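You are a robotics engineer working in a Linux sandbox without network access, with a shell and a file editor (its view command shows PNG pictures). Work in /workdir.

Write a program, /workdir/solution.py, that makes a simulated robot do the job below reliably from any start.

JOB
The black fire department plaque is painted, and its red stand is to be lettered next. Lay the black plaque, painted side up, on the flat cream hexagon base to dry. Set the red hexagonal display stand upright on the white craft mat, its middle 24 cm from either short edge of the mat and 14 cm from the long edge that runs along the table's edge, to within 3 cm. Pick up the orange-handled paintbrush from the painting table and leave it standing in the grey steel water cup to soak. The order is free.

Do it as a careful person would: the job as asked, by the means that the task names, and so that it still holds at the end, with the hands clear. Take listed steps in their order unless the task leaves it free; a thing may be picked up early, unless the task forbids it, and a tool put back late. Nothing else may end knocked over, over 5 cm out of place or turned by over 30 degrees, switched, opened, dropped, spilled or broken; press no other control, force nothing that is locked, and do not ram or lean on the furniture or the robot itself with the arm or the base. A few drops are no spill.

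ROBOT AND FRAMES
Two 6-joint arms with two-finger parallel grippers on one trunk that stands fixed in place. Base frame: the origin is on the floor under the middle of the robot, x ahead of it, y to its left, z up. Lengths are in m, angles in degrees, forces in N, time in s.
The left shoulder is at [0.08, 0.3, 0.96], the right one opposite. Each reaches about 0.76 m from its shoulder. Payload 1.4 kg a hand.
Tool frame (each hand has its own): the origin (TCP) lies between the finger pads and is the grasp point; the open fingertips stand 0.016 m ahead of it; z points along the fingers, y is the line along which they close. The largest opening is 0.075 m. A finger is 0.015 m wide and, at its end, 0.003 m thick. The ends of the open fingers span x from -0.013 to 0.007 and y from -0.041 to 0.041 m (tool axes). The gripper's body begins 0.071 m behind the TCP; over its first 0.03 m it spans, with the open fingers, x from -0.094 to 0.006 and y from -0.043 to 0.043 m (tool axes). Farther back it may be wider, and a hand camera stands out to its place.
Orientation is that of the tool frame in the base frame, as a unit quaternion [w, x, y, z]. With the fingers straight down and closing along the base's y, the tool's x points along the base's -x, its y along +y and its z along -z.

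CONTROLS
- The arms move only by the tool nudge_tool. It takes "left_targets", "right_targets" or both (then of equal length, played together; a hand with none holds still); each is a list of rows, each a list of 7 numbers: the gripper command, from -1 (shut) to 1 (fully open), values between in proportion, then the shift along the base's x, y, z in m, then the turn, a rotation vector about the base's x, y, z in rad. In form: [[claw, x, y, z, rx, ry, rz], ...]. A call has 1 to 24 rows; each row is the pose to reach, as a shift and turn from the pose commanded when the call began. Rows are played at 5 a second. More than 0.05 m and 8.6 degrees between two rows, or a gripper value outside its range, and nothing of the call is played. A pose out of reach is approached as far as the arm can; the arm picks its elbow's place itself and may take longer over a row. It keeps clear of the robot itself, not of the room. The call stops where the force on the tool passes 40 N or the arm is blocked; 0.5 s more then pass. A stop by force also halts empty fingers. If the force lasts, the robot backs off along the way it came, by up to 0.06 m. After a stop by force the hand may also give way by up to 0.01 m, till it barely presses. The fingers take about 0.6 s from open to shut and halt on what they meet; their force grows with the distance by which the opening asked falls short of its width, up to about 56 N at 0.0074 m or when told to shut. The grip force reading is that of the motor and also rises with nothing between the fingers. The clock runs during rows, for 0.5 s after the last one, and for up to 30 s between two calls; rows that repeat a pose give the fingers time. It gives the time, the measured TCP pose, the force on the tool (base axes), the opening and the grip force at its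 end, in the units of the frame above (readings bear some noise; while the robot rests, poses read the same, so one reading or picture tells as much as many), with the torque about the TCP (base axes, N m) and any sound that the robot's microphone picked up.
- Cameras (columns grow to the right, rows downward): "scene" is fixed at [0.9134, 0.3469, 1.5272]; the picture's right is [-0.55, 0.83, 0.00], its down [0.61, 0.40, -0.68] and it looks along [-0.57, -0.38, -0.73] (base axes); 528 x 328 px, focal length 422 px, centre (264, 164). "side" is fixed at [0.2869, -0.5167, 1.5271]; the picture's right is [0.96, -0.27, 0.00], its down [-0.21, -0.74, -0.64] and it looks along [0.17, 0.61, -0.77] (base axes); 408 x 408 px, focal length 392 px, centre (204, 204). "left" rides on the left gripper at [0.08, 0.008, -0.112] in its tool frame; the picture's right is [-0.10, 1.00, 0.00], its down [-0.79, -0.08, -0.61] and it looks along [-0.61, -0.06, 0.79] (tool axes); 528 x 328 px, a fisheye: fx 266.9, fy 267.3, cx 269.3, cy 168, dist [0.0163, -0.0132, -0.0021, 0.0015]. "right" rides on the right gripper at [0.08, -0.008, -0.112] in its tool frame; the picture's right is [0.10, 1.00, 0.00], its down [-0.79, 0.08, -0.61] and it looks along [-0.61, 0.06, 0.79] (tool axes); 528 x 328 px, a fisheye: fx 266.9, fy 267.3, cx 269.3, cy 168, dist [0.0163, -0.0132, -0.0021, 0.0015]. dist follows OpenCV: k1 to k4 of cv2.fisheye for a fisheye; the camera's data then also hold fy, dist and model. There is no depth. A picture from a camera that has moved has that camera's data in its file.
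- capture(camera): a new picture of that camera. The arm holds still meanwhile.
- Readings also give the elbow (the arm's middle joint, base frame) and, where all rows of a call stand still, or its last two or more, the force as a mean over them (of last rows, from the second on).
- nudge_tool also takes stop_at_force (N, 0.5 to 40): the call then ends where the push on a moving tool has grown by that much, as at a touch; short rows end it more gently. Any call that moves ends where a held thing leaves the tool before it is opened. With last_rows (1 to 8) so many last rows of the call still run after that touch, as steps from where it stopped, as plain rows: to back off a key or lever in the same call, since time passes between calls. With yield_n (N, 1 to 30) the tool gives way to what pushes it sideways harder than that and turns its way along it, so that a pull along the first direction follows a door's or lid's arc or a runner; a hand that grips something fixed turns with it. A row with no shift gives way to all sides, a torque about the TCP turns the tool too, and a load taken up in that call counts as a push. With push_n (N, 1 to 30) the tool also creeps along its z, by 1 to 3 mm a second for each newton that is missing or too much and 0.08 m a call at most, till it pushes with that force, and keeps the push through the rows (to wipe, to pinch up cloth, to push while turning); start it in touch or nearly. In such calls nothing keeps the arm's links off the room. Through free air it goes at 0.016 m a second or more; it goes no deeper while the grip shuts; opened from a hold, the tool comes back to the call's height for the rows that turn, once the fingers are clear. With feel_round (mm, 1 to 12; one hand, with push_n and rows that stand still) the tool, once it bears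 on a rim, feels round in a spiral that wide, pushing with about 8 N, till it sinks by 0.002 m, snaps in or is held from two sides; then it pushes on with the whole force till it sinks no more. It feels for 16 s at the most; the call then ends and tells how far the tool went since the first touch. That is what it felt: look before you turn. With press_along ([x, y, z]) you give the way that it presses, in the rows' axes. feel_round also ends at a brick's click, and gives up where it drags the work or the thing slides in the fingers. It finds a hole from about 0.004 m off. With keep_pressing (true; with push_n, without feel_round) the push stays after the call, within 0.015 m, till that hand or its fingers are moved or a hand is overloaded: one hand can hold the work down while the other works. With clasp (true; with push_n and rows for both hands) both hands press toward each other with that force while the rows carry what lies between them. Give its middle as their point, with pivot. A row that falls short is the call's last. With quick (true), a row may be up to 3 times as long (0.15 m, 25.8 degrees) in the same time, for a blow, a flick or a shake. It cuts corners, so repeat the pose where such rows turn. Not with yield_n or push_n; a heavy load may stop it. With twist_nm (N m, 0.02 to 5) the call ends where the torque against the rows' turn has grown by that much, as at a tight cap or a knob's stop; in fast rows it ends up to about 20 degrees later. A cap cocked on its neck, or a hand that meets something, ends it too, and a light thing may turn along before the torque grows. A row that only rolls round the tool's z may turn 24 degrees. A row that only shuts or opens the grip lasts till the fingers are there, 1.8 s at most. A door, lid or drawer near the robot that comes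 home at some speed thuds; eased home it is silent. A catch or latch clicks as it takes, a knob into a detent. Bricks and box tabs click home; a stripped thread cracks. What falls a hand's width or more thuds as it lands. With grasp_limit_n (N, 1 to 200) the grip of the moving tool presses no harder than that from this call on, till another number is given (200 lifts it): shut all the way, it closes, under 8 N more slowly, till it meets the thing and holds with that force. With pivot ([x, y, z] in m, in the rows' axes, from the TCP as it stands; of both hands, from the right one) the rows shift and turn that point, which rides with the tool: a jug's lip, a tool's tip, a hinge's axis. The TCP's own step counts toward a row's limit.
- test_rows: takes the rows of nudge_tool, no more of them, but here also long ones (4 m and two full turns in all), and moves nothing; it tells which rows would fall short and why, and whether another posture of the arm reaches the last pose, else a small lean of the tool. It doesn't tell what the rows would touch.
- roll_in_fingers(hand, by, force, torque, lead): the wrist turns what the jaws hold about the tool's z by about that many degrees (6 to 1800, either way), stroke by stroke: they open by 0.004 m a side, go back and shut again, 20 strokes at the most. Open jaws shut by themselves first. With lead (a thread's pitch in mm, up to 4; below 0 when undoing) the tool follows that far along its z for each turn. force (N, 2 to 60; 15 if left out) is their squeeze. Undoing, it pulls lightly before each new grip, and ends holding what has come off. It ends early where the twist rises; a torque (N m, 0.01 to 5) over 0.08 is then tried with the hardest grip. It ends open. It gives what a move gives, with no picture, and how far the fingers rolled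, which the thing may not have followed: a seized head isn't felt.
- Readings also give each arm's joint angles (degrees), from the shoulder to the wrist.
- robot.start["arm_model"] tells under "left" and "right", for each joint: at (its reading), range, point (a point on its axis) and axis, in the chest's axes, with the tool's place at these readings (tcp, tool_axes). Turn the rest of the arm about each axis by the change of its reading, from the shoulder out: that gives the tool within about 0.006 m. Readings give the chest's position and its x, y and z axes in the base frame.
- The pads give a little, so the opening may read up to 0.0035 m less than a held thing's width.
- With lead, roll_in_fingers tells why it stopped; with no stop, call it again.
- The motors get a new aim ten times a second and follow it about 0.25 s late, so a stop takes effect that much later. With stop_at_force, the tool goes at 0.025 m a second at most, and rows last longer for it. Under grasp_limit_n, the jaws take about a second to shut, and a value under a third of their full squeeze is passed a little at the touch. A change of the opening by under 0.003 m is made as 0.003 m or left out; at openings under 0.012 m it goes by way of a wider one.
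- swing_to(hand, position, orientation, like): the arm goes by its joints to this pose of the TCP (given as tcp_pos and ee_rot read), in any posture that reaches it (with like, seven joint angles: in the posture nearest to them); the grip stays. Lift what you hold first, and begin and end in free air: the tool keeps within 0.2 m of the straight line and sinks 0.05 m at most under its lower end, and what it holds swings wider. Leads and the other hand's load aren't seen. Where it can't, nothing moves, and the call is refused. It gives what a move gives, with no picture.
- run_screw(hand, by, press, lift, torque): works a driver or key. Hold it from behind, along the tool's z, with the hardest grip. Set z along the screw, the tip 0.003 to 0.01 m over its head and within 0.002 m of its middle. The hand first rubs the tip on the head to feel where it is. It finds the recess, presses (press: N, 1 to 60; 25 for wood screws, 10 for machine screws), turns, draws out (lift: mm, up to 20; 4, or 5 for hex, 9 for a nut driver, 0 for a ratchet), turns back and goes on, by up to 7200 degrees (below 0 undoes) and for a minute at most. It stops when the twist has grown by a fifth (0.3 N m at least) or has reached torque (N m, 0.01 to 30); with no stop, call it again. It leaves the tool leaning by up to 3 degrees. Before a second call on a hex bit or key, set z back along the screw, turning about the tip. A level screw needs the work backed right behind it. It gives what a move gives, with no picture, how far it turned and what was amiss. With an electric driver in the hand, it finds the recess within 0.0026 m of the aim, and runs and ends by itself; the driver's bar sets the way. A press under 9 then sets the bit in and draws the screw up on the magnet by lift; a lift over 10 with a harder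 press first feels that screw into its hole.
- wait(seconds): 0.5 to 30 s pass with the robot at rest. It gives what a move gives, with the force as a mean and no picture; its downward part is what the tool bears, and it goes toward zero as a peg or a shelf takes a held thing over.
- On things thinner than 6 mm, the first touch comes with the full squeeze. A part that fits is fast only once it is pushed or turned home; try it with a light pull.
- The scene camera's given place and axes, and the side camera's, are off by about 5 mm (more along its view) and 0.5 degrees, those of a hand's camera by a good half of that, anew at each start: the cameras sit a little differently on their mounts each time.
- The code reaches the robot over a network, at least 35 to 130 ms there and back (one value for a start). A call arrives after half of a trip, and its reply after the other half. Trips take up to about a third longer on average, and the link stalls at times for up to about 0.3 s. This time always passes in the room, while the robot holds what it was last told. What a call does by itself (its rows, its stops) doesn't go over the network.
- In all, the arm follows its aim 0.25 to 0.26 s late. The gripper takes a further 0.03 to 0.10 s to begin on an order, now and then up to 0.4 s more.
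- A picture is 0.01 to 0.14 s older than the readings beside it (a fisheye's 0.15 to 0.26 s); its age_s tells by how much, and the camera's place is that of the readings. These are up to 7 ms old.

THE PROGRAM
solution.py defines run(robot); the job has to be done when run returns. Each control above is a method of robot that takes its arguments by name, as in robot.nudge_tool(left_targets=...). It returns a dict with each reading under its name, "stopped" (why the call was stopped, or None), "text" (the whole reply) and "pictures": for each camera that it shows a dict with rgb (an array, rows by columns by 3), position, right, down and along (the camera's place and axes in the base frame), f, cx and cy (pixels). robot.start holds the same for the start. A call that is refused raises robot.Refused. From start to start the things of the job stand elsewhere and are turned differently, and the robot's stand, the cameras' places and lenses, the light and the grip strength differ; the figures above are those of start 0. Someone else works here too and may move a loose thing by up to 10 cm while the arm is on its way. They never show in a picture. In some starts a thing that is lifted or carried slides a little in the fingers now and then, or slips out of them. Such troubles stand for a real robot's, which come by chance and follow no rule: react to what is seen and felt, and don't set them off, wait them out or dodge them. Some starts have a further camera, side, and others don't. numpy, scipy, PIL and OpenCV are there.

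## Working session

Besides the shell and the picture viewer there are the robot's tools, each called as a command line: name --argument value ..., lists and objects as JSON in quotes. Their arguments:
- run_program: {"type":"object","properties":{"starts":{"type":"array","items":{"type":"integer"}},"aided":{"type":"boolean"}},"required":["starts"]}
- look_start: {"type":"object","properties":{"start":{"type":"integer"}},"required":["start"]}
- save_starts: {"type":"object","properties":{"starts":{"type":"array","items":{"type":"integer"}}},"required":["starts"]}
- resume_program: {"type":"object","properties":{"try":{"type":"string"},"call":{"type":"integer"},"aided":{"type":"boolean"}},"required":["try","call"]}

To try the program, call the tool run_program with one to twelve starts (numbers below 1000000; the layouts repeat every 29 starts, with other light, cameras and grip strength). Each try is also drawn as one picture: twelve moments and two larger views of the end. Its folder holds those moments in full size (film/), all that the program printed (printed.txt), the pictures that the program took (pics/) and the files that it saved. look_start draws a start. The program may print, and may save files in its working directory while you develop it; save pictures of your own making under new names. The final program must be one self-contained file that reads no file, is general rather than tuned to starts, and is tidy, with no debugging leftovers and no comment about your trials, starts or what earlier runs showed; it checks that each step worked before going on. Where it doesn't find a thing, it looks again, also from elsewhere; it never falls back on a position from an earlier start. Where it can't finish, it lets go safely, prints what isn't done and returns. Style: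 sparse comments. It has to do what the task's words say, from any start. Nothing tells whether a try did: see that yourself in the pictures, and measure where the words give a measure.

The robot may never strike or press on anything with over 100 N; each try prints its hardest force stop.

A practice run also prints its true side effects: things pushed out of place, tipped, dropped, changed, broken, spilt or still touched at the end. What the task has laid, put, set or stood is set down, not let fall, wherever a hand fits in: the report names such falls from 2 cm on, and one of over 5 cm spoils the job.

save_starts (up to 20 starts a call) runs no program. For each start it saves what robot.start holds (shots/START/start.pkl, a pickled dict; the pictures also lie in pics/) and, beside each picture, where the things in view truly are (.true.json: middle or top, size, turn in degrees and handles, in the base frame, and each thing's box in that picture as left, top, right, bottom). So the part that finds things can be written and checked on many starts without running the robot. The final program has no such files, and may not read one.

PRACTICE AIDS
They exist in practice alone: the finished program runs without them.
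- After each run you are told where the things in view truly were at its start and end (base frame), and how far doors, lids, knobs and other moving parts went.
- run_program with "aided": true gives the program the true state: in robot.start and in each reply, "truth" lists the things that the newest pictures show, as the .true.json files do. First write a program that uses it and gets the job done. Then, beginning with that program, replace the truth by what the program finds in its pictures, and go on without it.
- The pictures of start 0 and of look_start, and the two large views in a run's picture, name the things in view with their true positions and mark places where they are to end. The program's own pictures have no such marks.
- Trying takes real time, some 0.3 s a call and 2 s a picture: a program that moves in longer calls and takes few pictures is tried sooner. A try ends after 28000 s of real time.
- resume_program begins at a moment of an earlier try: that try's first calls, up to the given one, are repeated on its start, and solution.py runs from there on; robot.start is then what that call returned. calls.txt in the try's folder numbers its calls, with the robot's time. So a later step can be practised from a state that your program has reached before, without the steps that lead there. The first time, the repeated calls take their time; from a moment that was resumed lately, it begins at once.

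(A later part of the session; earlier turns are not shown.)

View /tmp/ends.png

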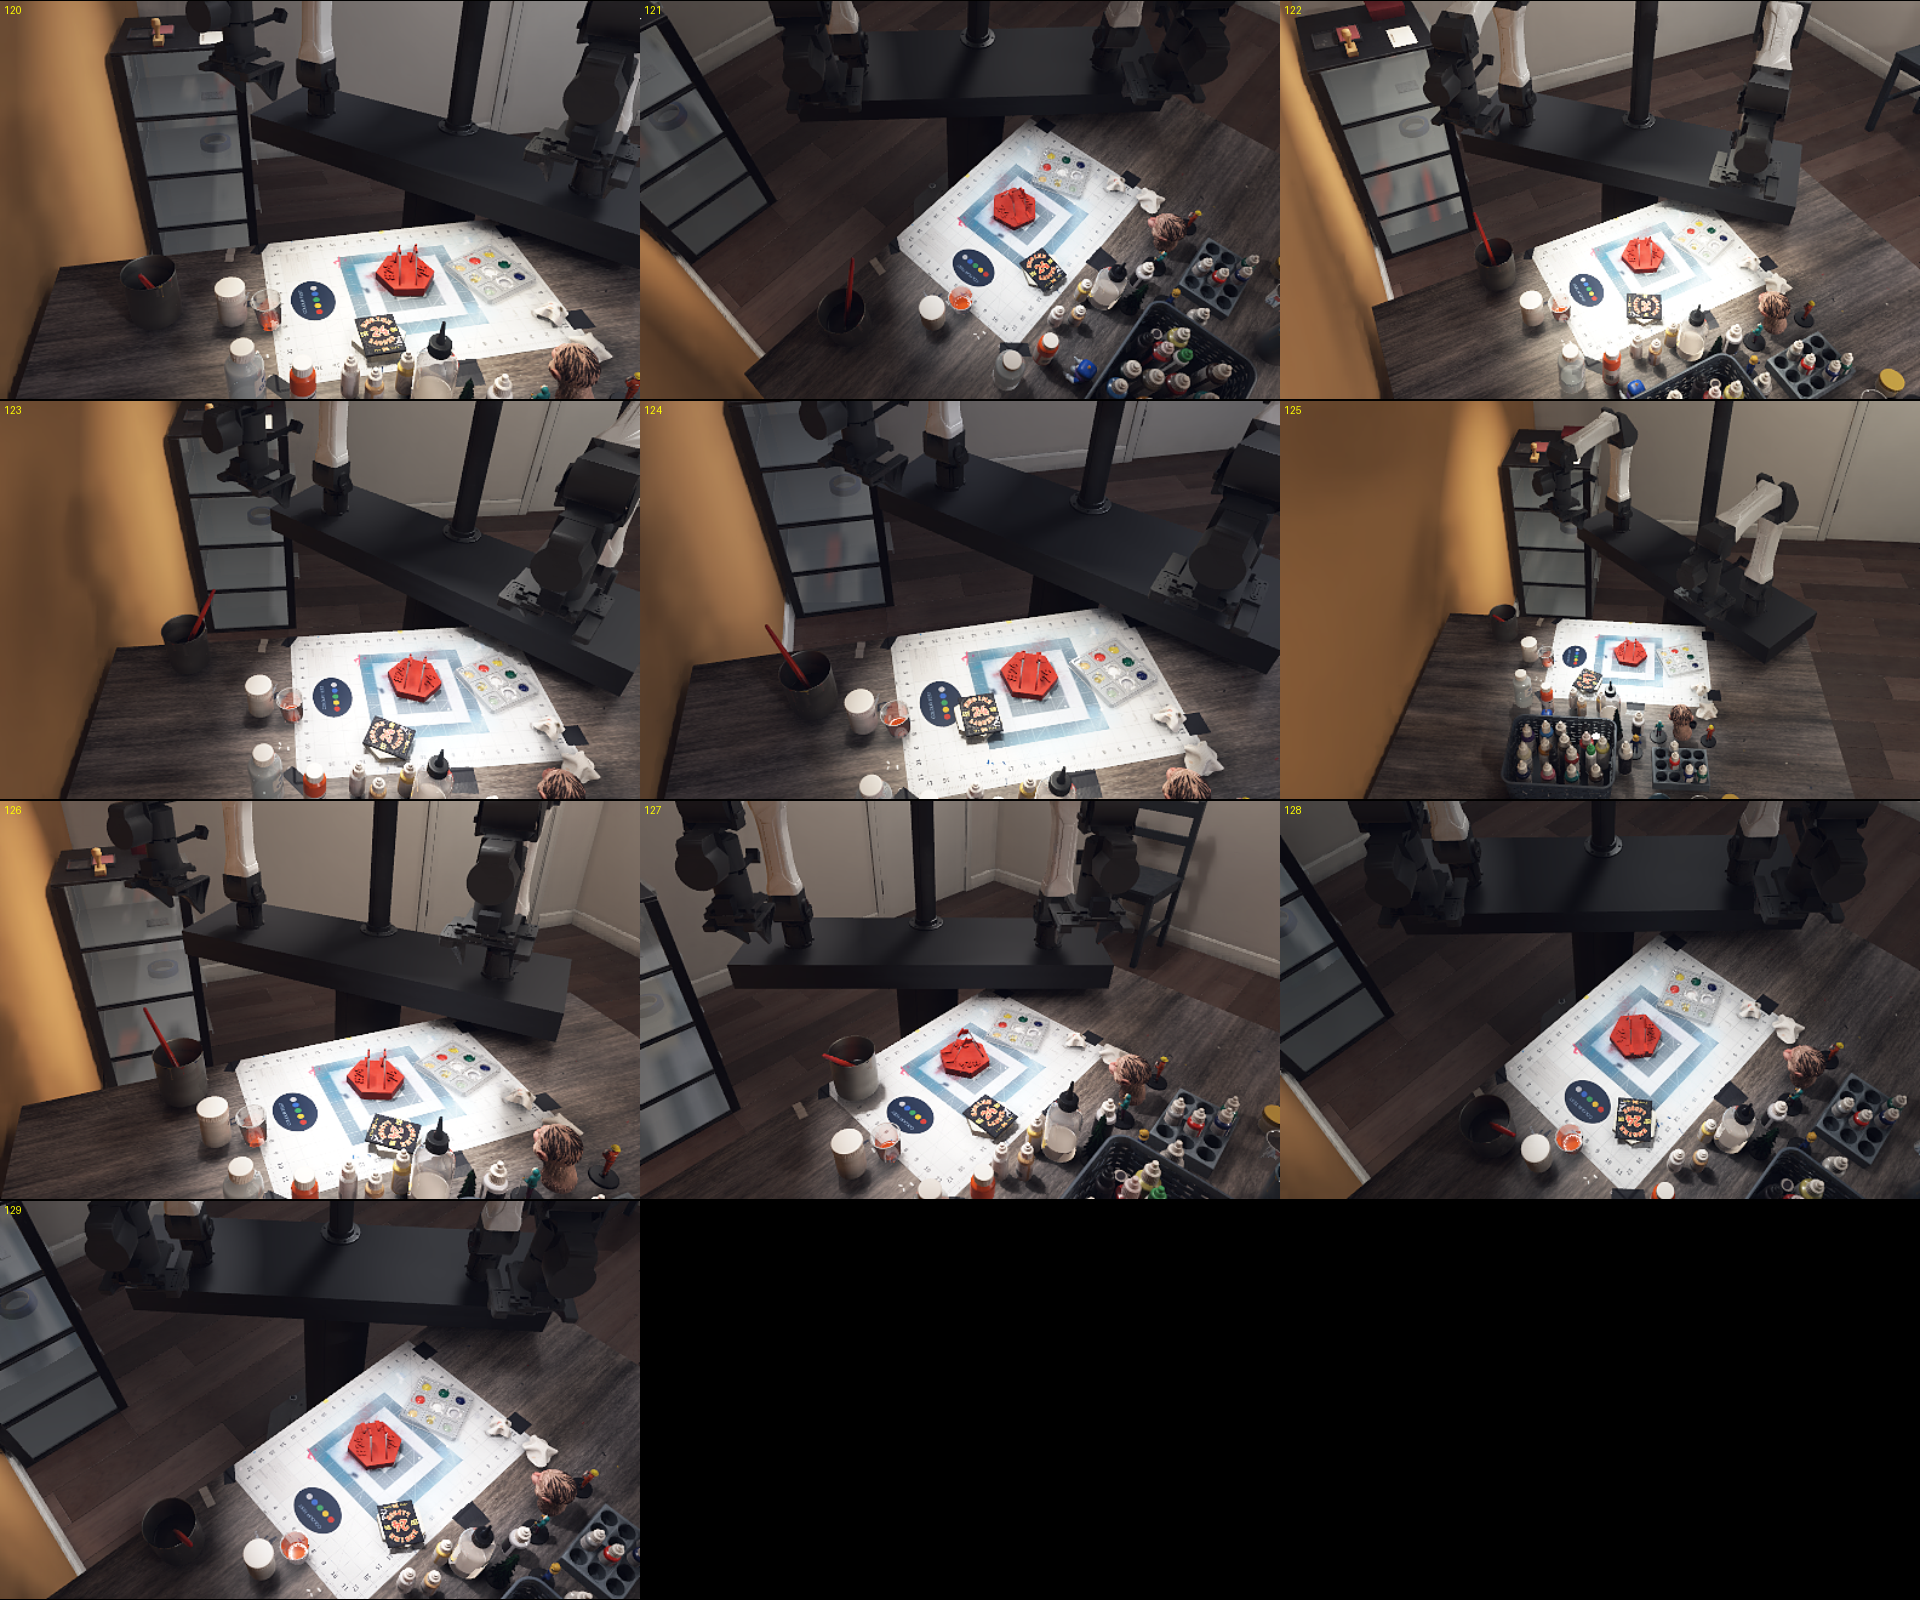

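View /workdir/runs/023_start125/film.png

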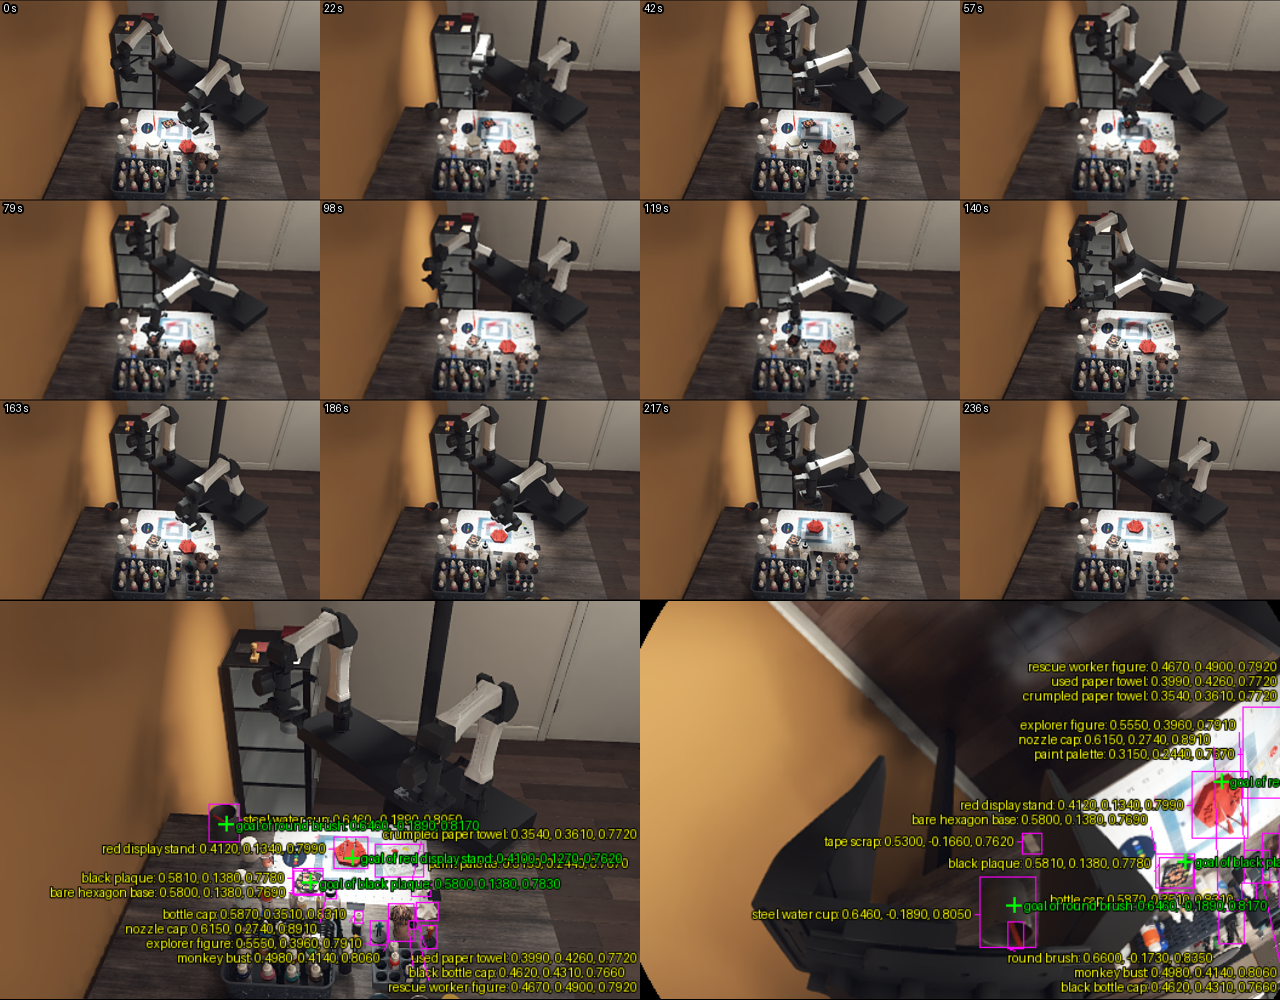

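```bash
cd /workdir && python3 - <<'E'
from PIL import Image, ImageDraw
rows=[('023_start125',['149_left','159_left','178_left']),('022_start114',['147_left','156_left','171_left']),('021_start104',['147_left','155_left','170_left'])]
w,h=528,328
M=Image.new('RGB',(3*w,3*h))
for r,(d,ns) in enumerate(rows):
    for c,n in enumerate(ns):
        im=Image.open(f'runs/{d}/pics/{n}.png').convert('RGB'); ImageDraw.Draw(im).text((4,4),d+' '+n,fill=(255,255,0))
        M.paste(im,(c*w,r*h))
M.save('/tmp/slips.png')
E
grep -l "left the tool" runs/*/printed.txt runs/*/log.txt 2>/dev/null | head -40; cat build.sh; sed -n 1,80p src/dbg.py
```

```text
runs/005_start0/printed.txt
runs/010_start10/printed.txt
runs/013_start22/printed.txt
runs/013_start23/printed.txt
runs/016_start0/printed.txt
runs/016_start2/printed.txt
runs/018_start0/printed.txt
runs/018_start2/printed.txt
runs/019_start32/printed.txt
runs/021_start104/printed.txt
runs/022_start114/printed.txt
runs/023_start125/printed.txt
runs/010_start10/log.txt
runs/013_start22/log.txt
runs/013_start23/log.txt
runs/016_start0/log.txt
runs/016_start2/log.txt
runs/018_start0/log.txt
runs/018_start2/log.txt
runs/019_start32/log.txt
#!/bin/bash
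cd /workdir
if [ "$1" = final ]; then cat src/{kin,cam,mat,arm,see,plan,job}.py | grep -v 'DBG(' > solution.py; else cat src/{kin,cam,mat,arm,see,plan,job,dbg}.py > solution.py; fi
python -c "import solution" && wc -l solution.py


import pickle, builtins
NOSIDE = False
LOG = open('log.txt', 'w')
def print(*a):
    builtins.print(*a, file=LOG, flush=True)
    if any(str(x).startswith(('Trouble', 'MOVED', 'Not done', 'BADSEE', 'SWAY')) for x in a[:2]):
        builtins.print(*a)
np.set_printoptions(precision=1, suppress=True, linewidth=200)
NAMES = {'plaque': 'black plaque', 'base': 'bare hexagon base', 'stand': 'red display stand', 'brush': 'round brush', 'cup': 'steel water cup'}
STATE = {'views': [], 'truth': {}, 'M': None, 'label': 'survey', 't': 0, 'n': 0}
HALF = {'plaque': 0.002, 'stand': 0.037, 'brush': 0.0045, 'base': 0.007, 'cup': 0.043}
SC = np.array([1e3] * 3 + [57.3] * 3)


def take_truth(reply):
    things = reply.get('truth') or []
    if isinstance(things, dict):
        things = things.get('things', [])
    T = {t['name']: t for t in things}
    if STATE['M'] is None and 'craft mat' in T:
        t = T['craft mat']
        STATE['M'] = flat_pose([*t['top'][:2], t['yaw'] * DEG], t['top'][2]) @ pose(np.eye(3), [0.0005, 0.021, 0])
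        STATE['yaw'] = t['yaw']
    STATE['fresh'] = []
    for k, n in NAMES.items():
        if n in T and 'centre' in T[n] and STATE['M'] is not None:
            p = apply(inv(STATE['M']), [T[n]['centre']])[0]
            new = np.r_[p[:2], (T[n]['yaw'] - STATE['yaw']) * DEG, p[2], T[n].get('tilt', 0)]
            old = STATE['truth'].get(k)
            if old is not None and length((new - old)[:2]) > 0.012 and abs(new[3] - old[3]) < 0.001:
                print(f'MOVED {k} during', STATE['label'], STATE['n'], (new - old) * [1e3, 1e3, 57.3, 1e3, 1])
            if old is not None and (length((new - old)[[0, 1, 3]]) > 0.003 or abs(new[4] - old[4]) > 2):
                print(f'      truth: {k} now', new * [1e3, 1e3, 57.3, 1e3, 1], 'was', old * [1e3, 1e3, 57.3, 1e3, 1])
            STATE['truth'][k] = new
            STATE['fresh'].append(k)


class Spy:
    def __init__(self, robot):
        self.robot, self.start = robot, robot.start
        self.Refused = robot.Refused
        if NOSIDE:
            self.start = dict(robot.start, pictures={k: v for k, v in robot.start['pictures'].items() if k != 'side'})
        take_truth(robot.start)

    def capture(self, **k):
        r = self.robot.capture(**k)
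        STATE['n'] += 1
        take_truth(r)
        return r

    def __getattr__(self, name):
        def call(**k):
            r = getattr(self.robot, name)(**k)
            STATE['n'] += 1
            STATE['t'] = r.get('time_s', STATE['t'])
            return r
        return call


def keep(view, **more):
    STATE['views'].append(dict(jpg=cv2.imencode('.png', view.rgb.astype(np.uint8))[1], f=view.f, c=view.c, dist=view.dist, T=view.T, told=view.told, free=cv2.imencode('.png', view.free.astype(np.uint8))[1],
                               truth=dict(STATE['truth']), fresh=list(STATE['fresh']), label=STATE['label'], n=STATE['n'], **more))


def DBG(kind, *a):
    tag = f"[{STATE['n']} {STATE['t']:.0f}s]"
    if kind == 'look':
        arm, view, q, guess, fit = a
        view.placed, in_sight = bool(fit), sample(view.free, view.project(MAT_EDGES[0])).sum()
        fit = fit or (guess, 0, None)
        if apart(view.T, fit[0]) > 0.005 and view.placed: print('SWAY', tag, step_between(view.T, fit[0]) * SC)
        print(tag, f'look#{len(STATE["views"])}', arm.side[0], 'placed' if view.placed else 'NOT', f'{fit[1]:.0f}/{in_sight:.0f}', 'innov', step_between(guess, fit[0]) * SC, 'res', step_between(view.T, fit[0]) * SC)
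        keep(view, cam=arm.side, fit=fit, q=q, tool=arm.tool, opening=arm.opening, errors=arm.errors.copy(), mount=arm.mount, placed=view.placed)
    elif kind == 'fixed':
        keep(a[1], cam=a[0])
    elif kind == 'masked':
        STATE['views'][-1]['free'] = cv2.imencode('.png', a[0].free.astype(np.uint8))[1]
```

View /tmp/slips.png

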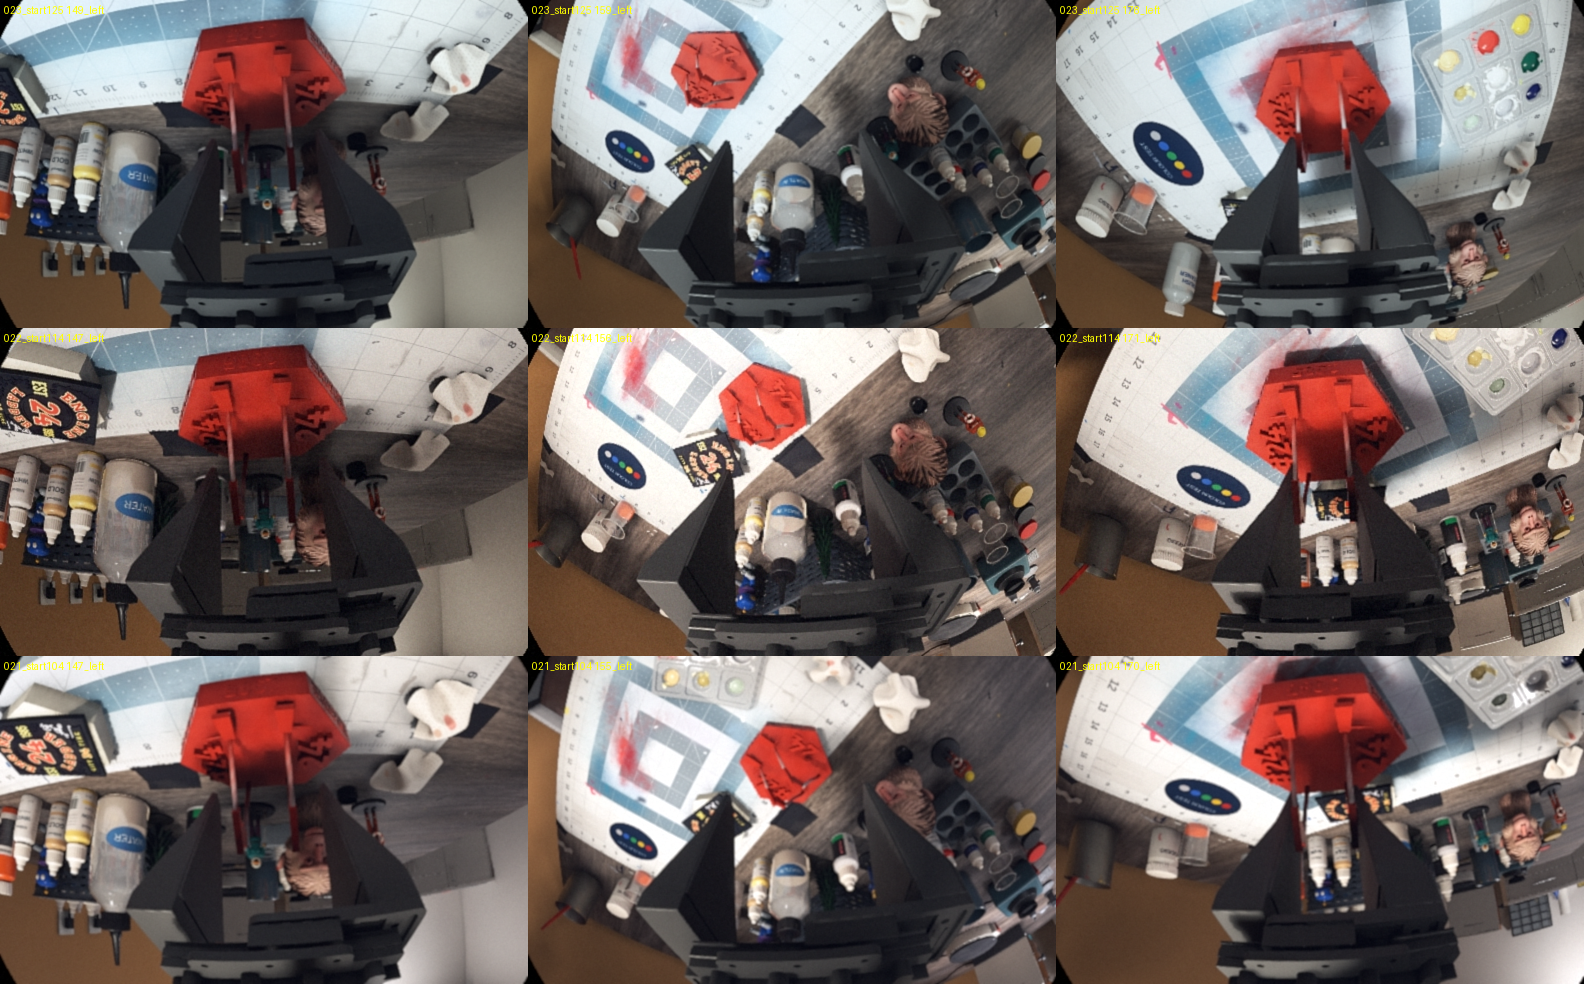

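```bash
cd /workdir && for f in runs/010_start10 runs/013_start22 runs/013_start23 runs/016_start0 runs/016_start2 runs/018_start0 runs/018_start2 runs/019_start32; do echo "== $f  $(grep -h '^INJECT' $f/solution.py)"; grep -B6 -m2 "left the tool" $f/log.txt | cut -c1-190 | grep -v "look#" | tail -5; done; sed -n 80,200p src/dbg.py
```

```text
== runs/010_start10  
[81 94s] at goal [ 0.3  0.3 -0.5  0.1 -0.   0.1]
[82 94s] spot plaque v36/1 0.34 (true 0.34 other 0.18) err [ 3.6  3.5 -0.   3. ]  
[83 96s] opening 60.1
[84 99s] send l 5 [-2.   1.4 -4.5  0.3  0.5  0.2] [-2.3, 1.0, -0.7] stopped in row 5 (left hand): the held thing left the tool; the commanded pose is now the measured one {}
Trouble: the left arm was stopped: stopped in row 5 (left hand): the held thing left the tool; the commanded pose is now the measured one
== runs/013_start22  
[40 59s] opening 60.0
[41 61s] opening 60.0
[41 61s] PLAN plaque 0.2 left lean 0 B to [ 80.4 107.8  14. ]
[42 64s] send l 24 [-119.   -57.4   -8.2    0.5    0.6   72.8] [3.3, -1.9, -0.3] stopped in row 7 (left hand): the held thing left the tool; the commanded pose is now the measured one {}
Trouble: the left arm was stopped: stopped in row 7 (left hand): the held thing left the tool; the commanded pose is now the measured one
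== runs/013_start23  
[138 194s] opening 30.7
[139 196s] opening 30.7
[139 196s] PLAN stand 0.01 left lean 35 A to [  0.  -24.5   0. ]
[140 198s] send l 13 [28.1 77.9  1.3  0.  -0.6 13.9] [0.2, 0.3, 0.3] stopped in row 7 (left hand): the held thing left the tool; the commanded pose is now the measured one {}
Trouble: the left arm was stopped: stopped in row 7 (left hand): the held thing left the tool; the commanded pose is now the measured one
== runs/016_start0  INJECT = {'plaque': 2, 'brush': 1, 'stand': 1}
[59 75s] opening 60.2
[60 76s] opening 60.2
[60 76s] PLAN plaque 0.18 left lean 5 B to [ 80.6 107.7  14. ]
[61 80s] send l 14 [-27.7  -7.    1.8   0.   -0.5   1.2] [2.9, -0.7, -1.2] stopped in row 11 (left hand): the held thing left the tool; the commanded pose is now the measured one {}
Trouble: the left arm was stopped: stopped in row 11 (left hand): the held thing left the tool; the commanded pose is now the measured one
== runs/016_start2  INJECT = {'plaque': 2, 'brush': 1, 'stand': 1}
[327 401s] spot stand v152/1 0.35 (true 0.35 other 0.10) err [-0.1 -2.  -0.   0.7]  
        marks [31.5 18.3 18.2 31.2 17.1 16.8]
[328 404s] opening 30.4
[329 406s] send l 5 [-3.1  0.5 -5.4 -0.2  0.9 -0.3] [-0.1, 0.6, -2.4] stopped in row 5 (left hand): the held thing left the tool; the commanded pose is now the measured one {}
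Trouble: the left arm was stopped: stopped in row 5 (left hand): the held thing left the tool; the commanded pose is now the measured one
== runs/018_start0  INJECT = {'plaque': 2, 'brush': 1, 'stand': 1}
[57 72s] opening 60.2
[58 74s] opening 60.2
[58 74s] PLAN plaque 0.17 left lean 5 A to [ 80.6 107.2  14. ]
[59 77s] send l 13 [-25.2  -8.2   1.5   0.1  -0.6   1. ] [1.8, -0.5, 0.5] stopped in row 10 (left hand): the held thing left the tool; the commanded pose is now the measured one {}
Trouble: stopped in row 10 (left hand): the held thing left the tool; the commanded pose is now the measured one
== runs/018_start2  INJECT = {'plaque': 2, 'brush': 1, 'stand': 1}
[86 115s] at goal [ 2.   0.2 -2.2  0.2 -0.2 -0.1]
[87 115s] spot plaque v33/1 0.50 (true 0.50 other 0.23) err [-0.2 -3.8  0.6  0. ]  
[88 117s] opening 60.2
[89 119s] send l 5 [-3.4  2.7 -6.9  0.8  0.6 -0.1] [2.0, -1.4, -1.9] stopped in row 5 (left hand): the held thing left the tool; the commanded pose is now the measured one {}
Trouble: stopped in row 5 (left hand): the held thing left the tool; the commanded pose is now the measured one
== runs/019_start32  INJECT = {}
[158 216s] opening 30.7
[159 218s] opening 30.7
[159 218s] PLAN stand 0.02 left lean 35 A to [  0.  -24.5   0. ]
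[160 221s] send l 13 [ 26.5 125.1   0.8   0.2  -0.2  19.4] [0.3, 0.7, -1.3] stopped in row 5 (left hand): the held thing left the tool; the commanded pose is now the measured one {}
Trouble: stopped in row 5 (left hand): the held thing left the tool; the commanded pose is now the measured one
        STATE['views'][-1]['free'] = cv2.imencode('.png', a[0].free.astype(np.uint8))[1]
    elif kind == 'spot':
        name, fits, T, score, n, seen = a
        STATE['label'] = name
        t = STATE['truth'].get(name)
        def err(T):
            if t is None: return np.zeros(4)
            c = apply(T, [[0, 0, HALF[name]]])[0]
            d = c - t[[0, 1, 3]]
            if name == 'brush' and T[2, 2] > 0.99 and T[:3, 0] @ level(t[2]) < 0:
                d = d - 0.04 * T[:3, 0]
            return np.r_[d * 1e3, np.degrees(wrap(place_of(T)[2] - t[2], KINDS[name].period)) * (name != 'cup' and T[2, 2] > 0.99)]
        e = err(T)
        other = max([s for X, s in fits if length(err(X)[:3]) > 20 or abs(err(X)[2]) > 10] + [0])
        good = max([s for X, s in fits if length(err(X)[:3]) <= 10] + [0])
        bad = length(e[:3]) > (15 if T[2, 2] < 0.99 else 8) and seen
        print(*(['BADSEE'] if bad else []), tag, f'spot {name} v{len(STATE["views"]) - 1}/{n} {score:.2f} (true {good:.2f} other {other:.2f}) err', e, 'UNSEEN' * int(not seen), 'stale' * (name not in STATE['fresh']))
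        STATE['spot'] = t
    elif kind == 'marks':
        name, ways, scores = a
        t = STATE['spot']
        if scores is not None and t is not None:
            k = np.argmax(ways[:, :3, 0] @ level(t[2]))
            print('        marks', np.roll(scores, -k) * 100)
    elif kind == 'inhand':
        arm, name, hold, T, score = a
        t, E = STATE['truth'][name], arm.tool @ inv(hold)
        c, e = (apply(X, [[0, 0, HALF[name]]])[0] for X in (T, E))
        STATE['views'][-1].update(held=(name, E, T))
        print(tag, f'INHAND {name} v{len(STATE["views"]) - 1} {score:.2f} seen-true', (c - t[[0, 1, 3]]) * 1e3, 'exp-true', (e - t[[0, 1, 3]]) * 1e3, 'tilt true', t[4], 'seen', round(np.degrees(np.arccos(T[2, 2])), 1), 'exp', round(np.degrees(np.arccos(E[2, 2])), 1))
    elif kind == 'send':
        arm, reply, off, n = a
        f = reply[arm.side + '_contact_force']
        STATE.setdefault('sends', []).append((arm.side, arm.chain.inverse(arm.aim), arm.chain.inverse(arm.reading), f, n, arm.gap, reply['stopped'], reply[arm.side + '_opening']))
        if 'sound' in reply['text'] or 'heard' in reply['text'] or 'thud' in reply['text']:
            print(tag, 'SOUND', [l for l in reply['text'].split('\n') if 'sound' in l or 'heard' in l or 'thud' in l])
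        extra = {k: v for k, v in reply.items() if 'sound' in k or 'heard' in k or 'reach' in k}
        if reply['stopped'] or length(off[:3]) > 0.014 or length(np.array(f)) > 12 or extra:
            print(tag, 'send', arm.side[0], n, off * SC, f, reply['stopped'], extra)
    elif kind == 'travel':
        if a[2] > 0.5:
            print(tag, 'travel', a[0].side[0], a[1][:3, 3] * 1e3, 'cost', round(a[2], 2))
    elif kind == 'plan':
        name, cost, arm, hold, placing = a
        STATE['label'] = name
        print(tag, 'PLAN', name, round(cost, 2), *([arm.side, 'lean', round(np.degrees(np.arcsin(-hold[2, 0]))), 'A' if hold[0, 0] < 0 else 'B', 'to', placing[:3, 3] * 1e3] if arm else []))
    elif kind == 'at':
        print(tag, 'at goal', step_between(a[1], a[0].tool) * SC)
    elif kind == 'say':
        print(tag, *[round(x * 1e3, 1) if isinstance(x, float) else x for x in a])
    elif kind == 'job':
        STATE['job'] = a[0]
    elif kind == 'end':
        for arm in STATE['job'].arms:
            print(arm.side, arm.errors * np.r_[[57.3] * 6, [1e3] * 3, 57.3, SC], 'fingers', round(arm.fingers[1]))
        pickle.dump(dict(views=STATE['views'], mat=STATE['job'].arms[0].mat, M=STATE['M'], sends=STATE.get('sends')), open('views.pkl', 'wb'))


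INJECT = {}
_follow = Arm.follow
def follow_and_drop(self, path, pace):
    name = self.held
    if not INJECT.get(name) or not STATE.get('carrying'):
        return _follow(self, path, pace)
    INJECT[name] -= 1
    rng = np.random.default_rng(int(abs(self.reading[0, 3]) * 1e6))
    left = length(path[:, :2, 3] - path[-1, :2, 3])
    k = max(2, int(np.argmax(left < rng.uniform(0.03, 0.078)))) if name == 'plaque' else int(rng.uniform(0.1, 0.85) * len(path))
    _follow(self, path[:k + 1], pace)
    self.set_jaws(min(OPEN, self.opening + 0.012))
    self.secure = False
    raise Trouble(f'injected drop of the {name} at {k}/{len(path)} {left[k] * 1e3:.0f} mm left, tool {self.tool[:3, 3] * 1e3}')
Arm.follow = follow_and_drop
_bring = Job.bring_over
def bring_flagged(self, arm, goals):
    STATE['carrying'] = True
    try:
        return _bring(self, arm, goals)
    finally:
        STATE['carrying'] = False
Job.bring_over = bring_flagged
```

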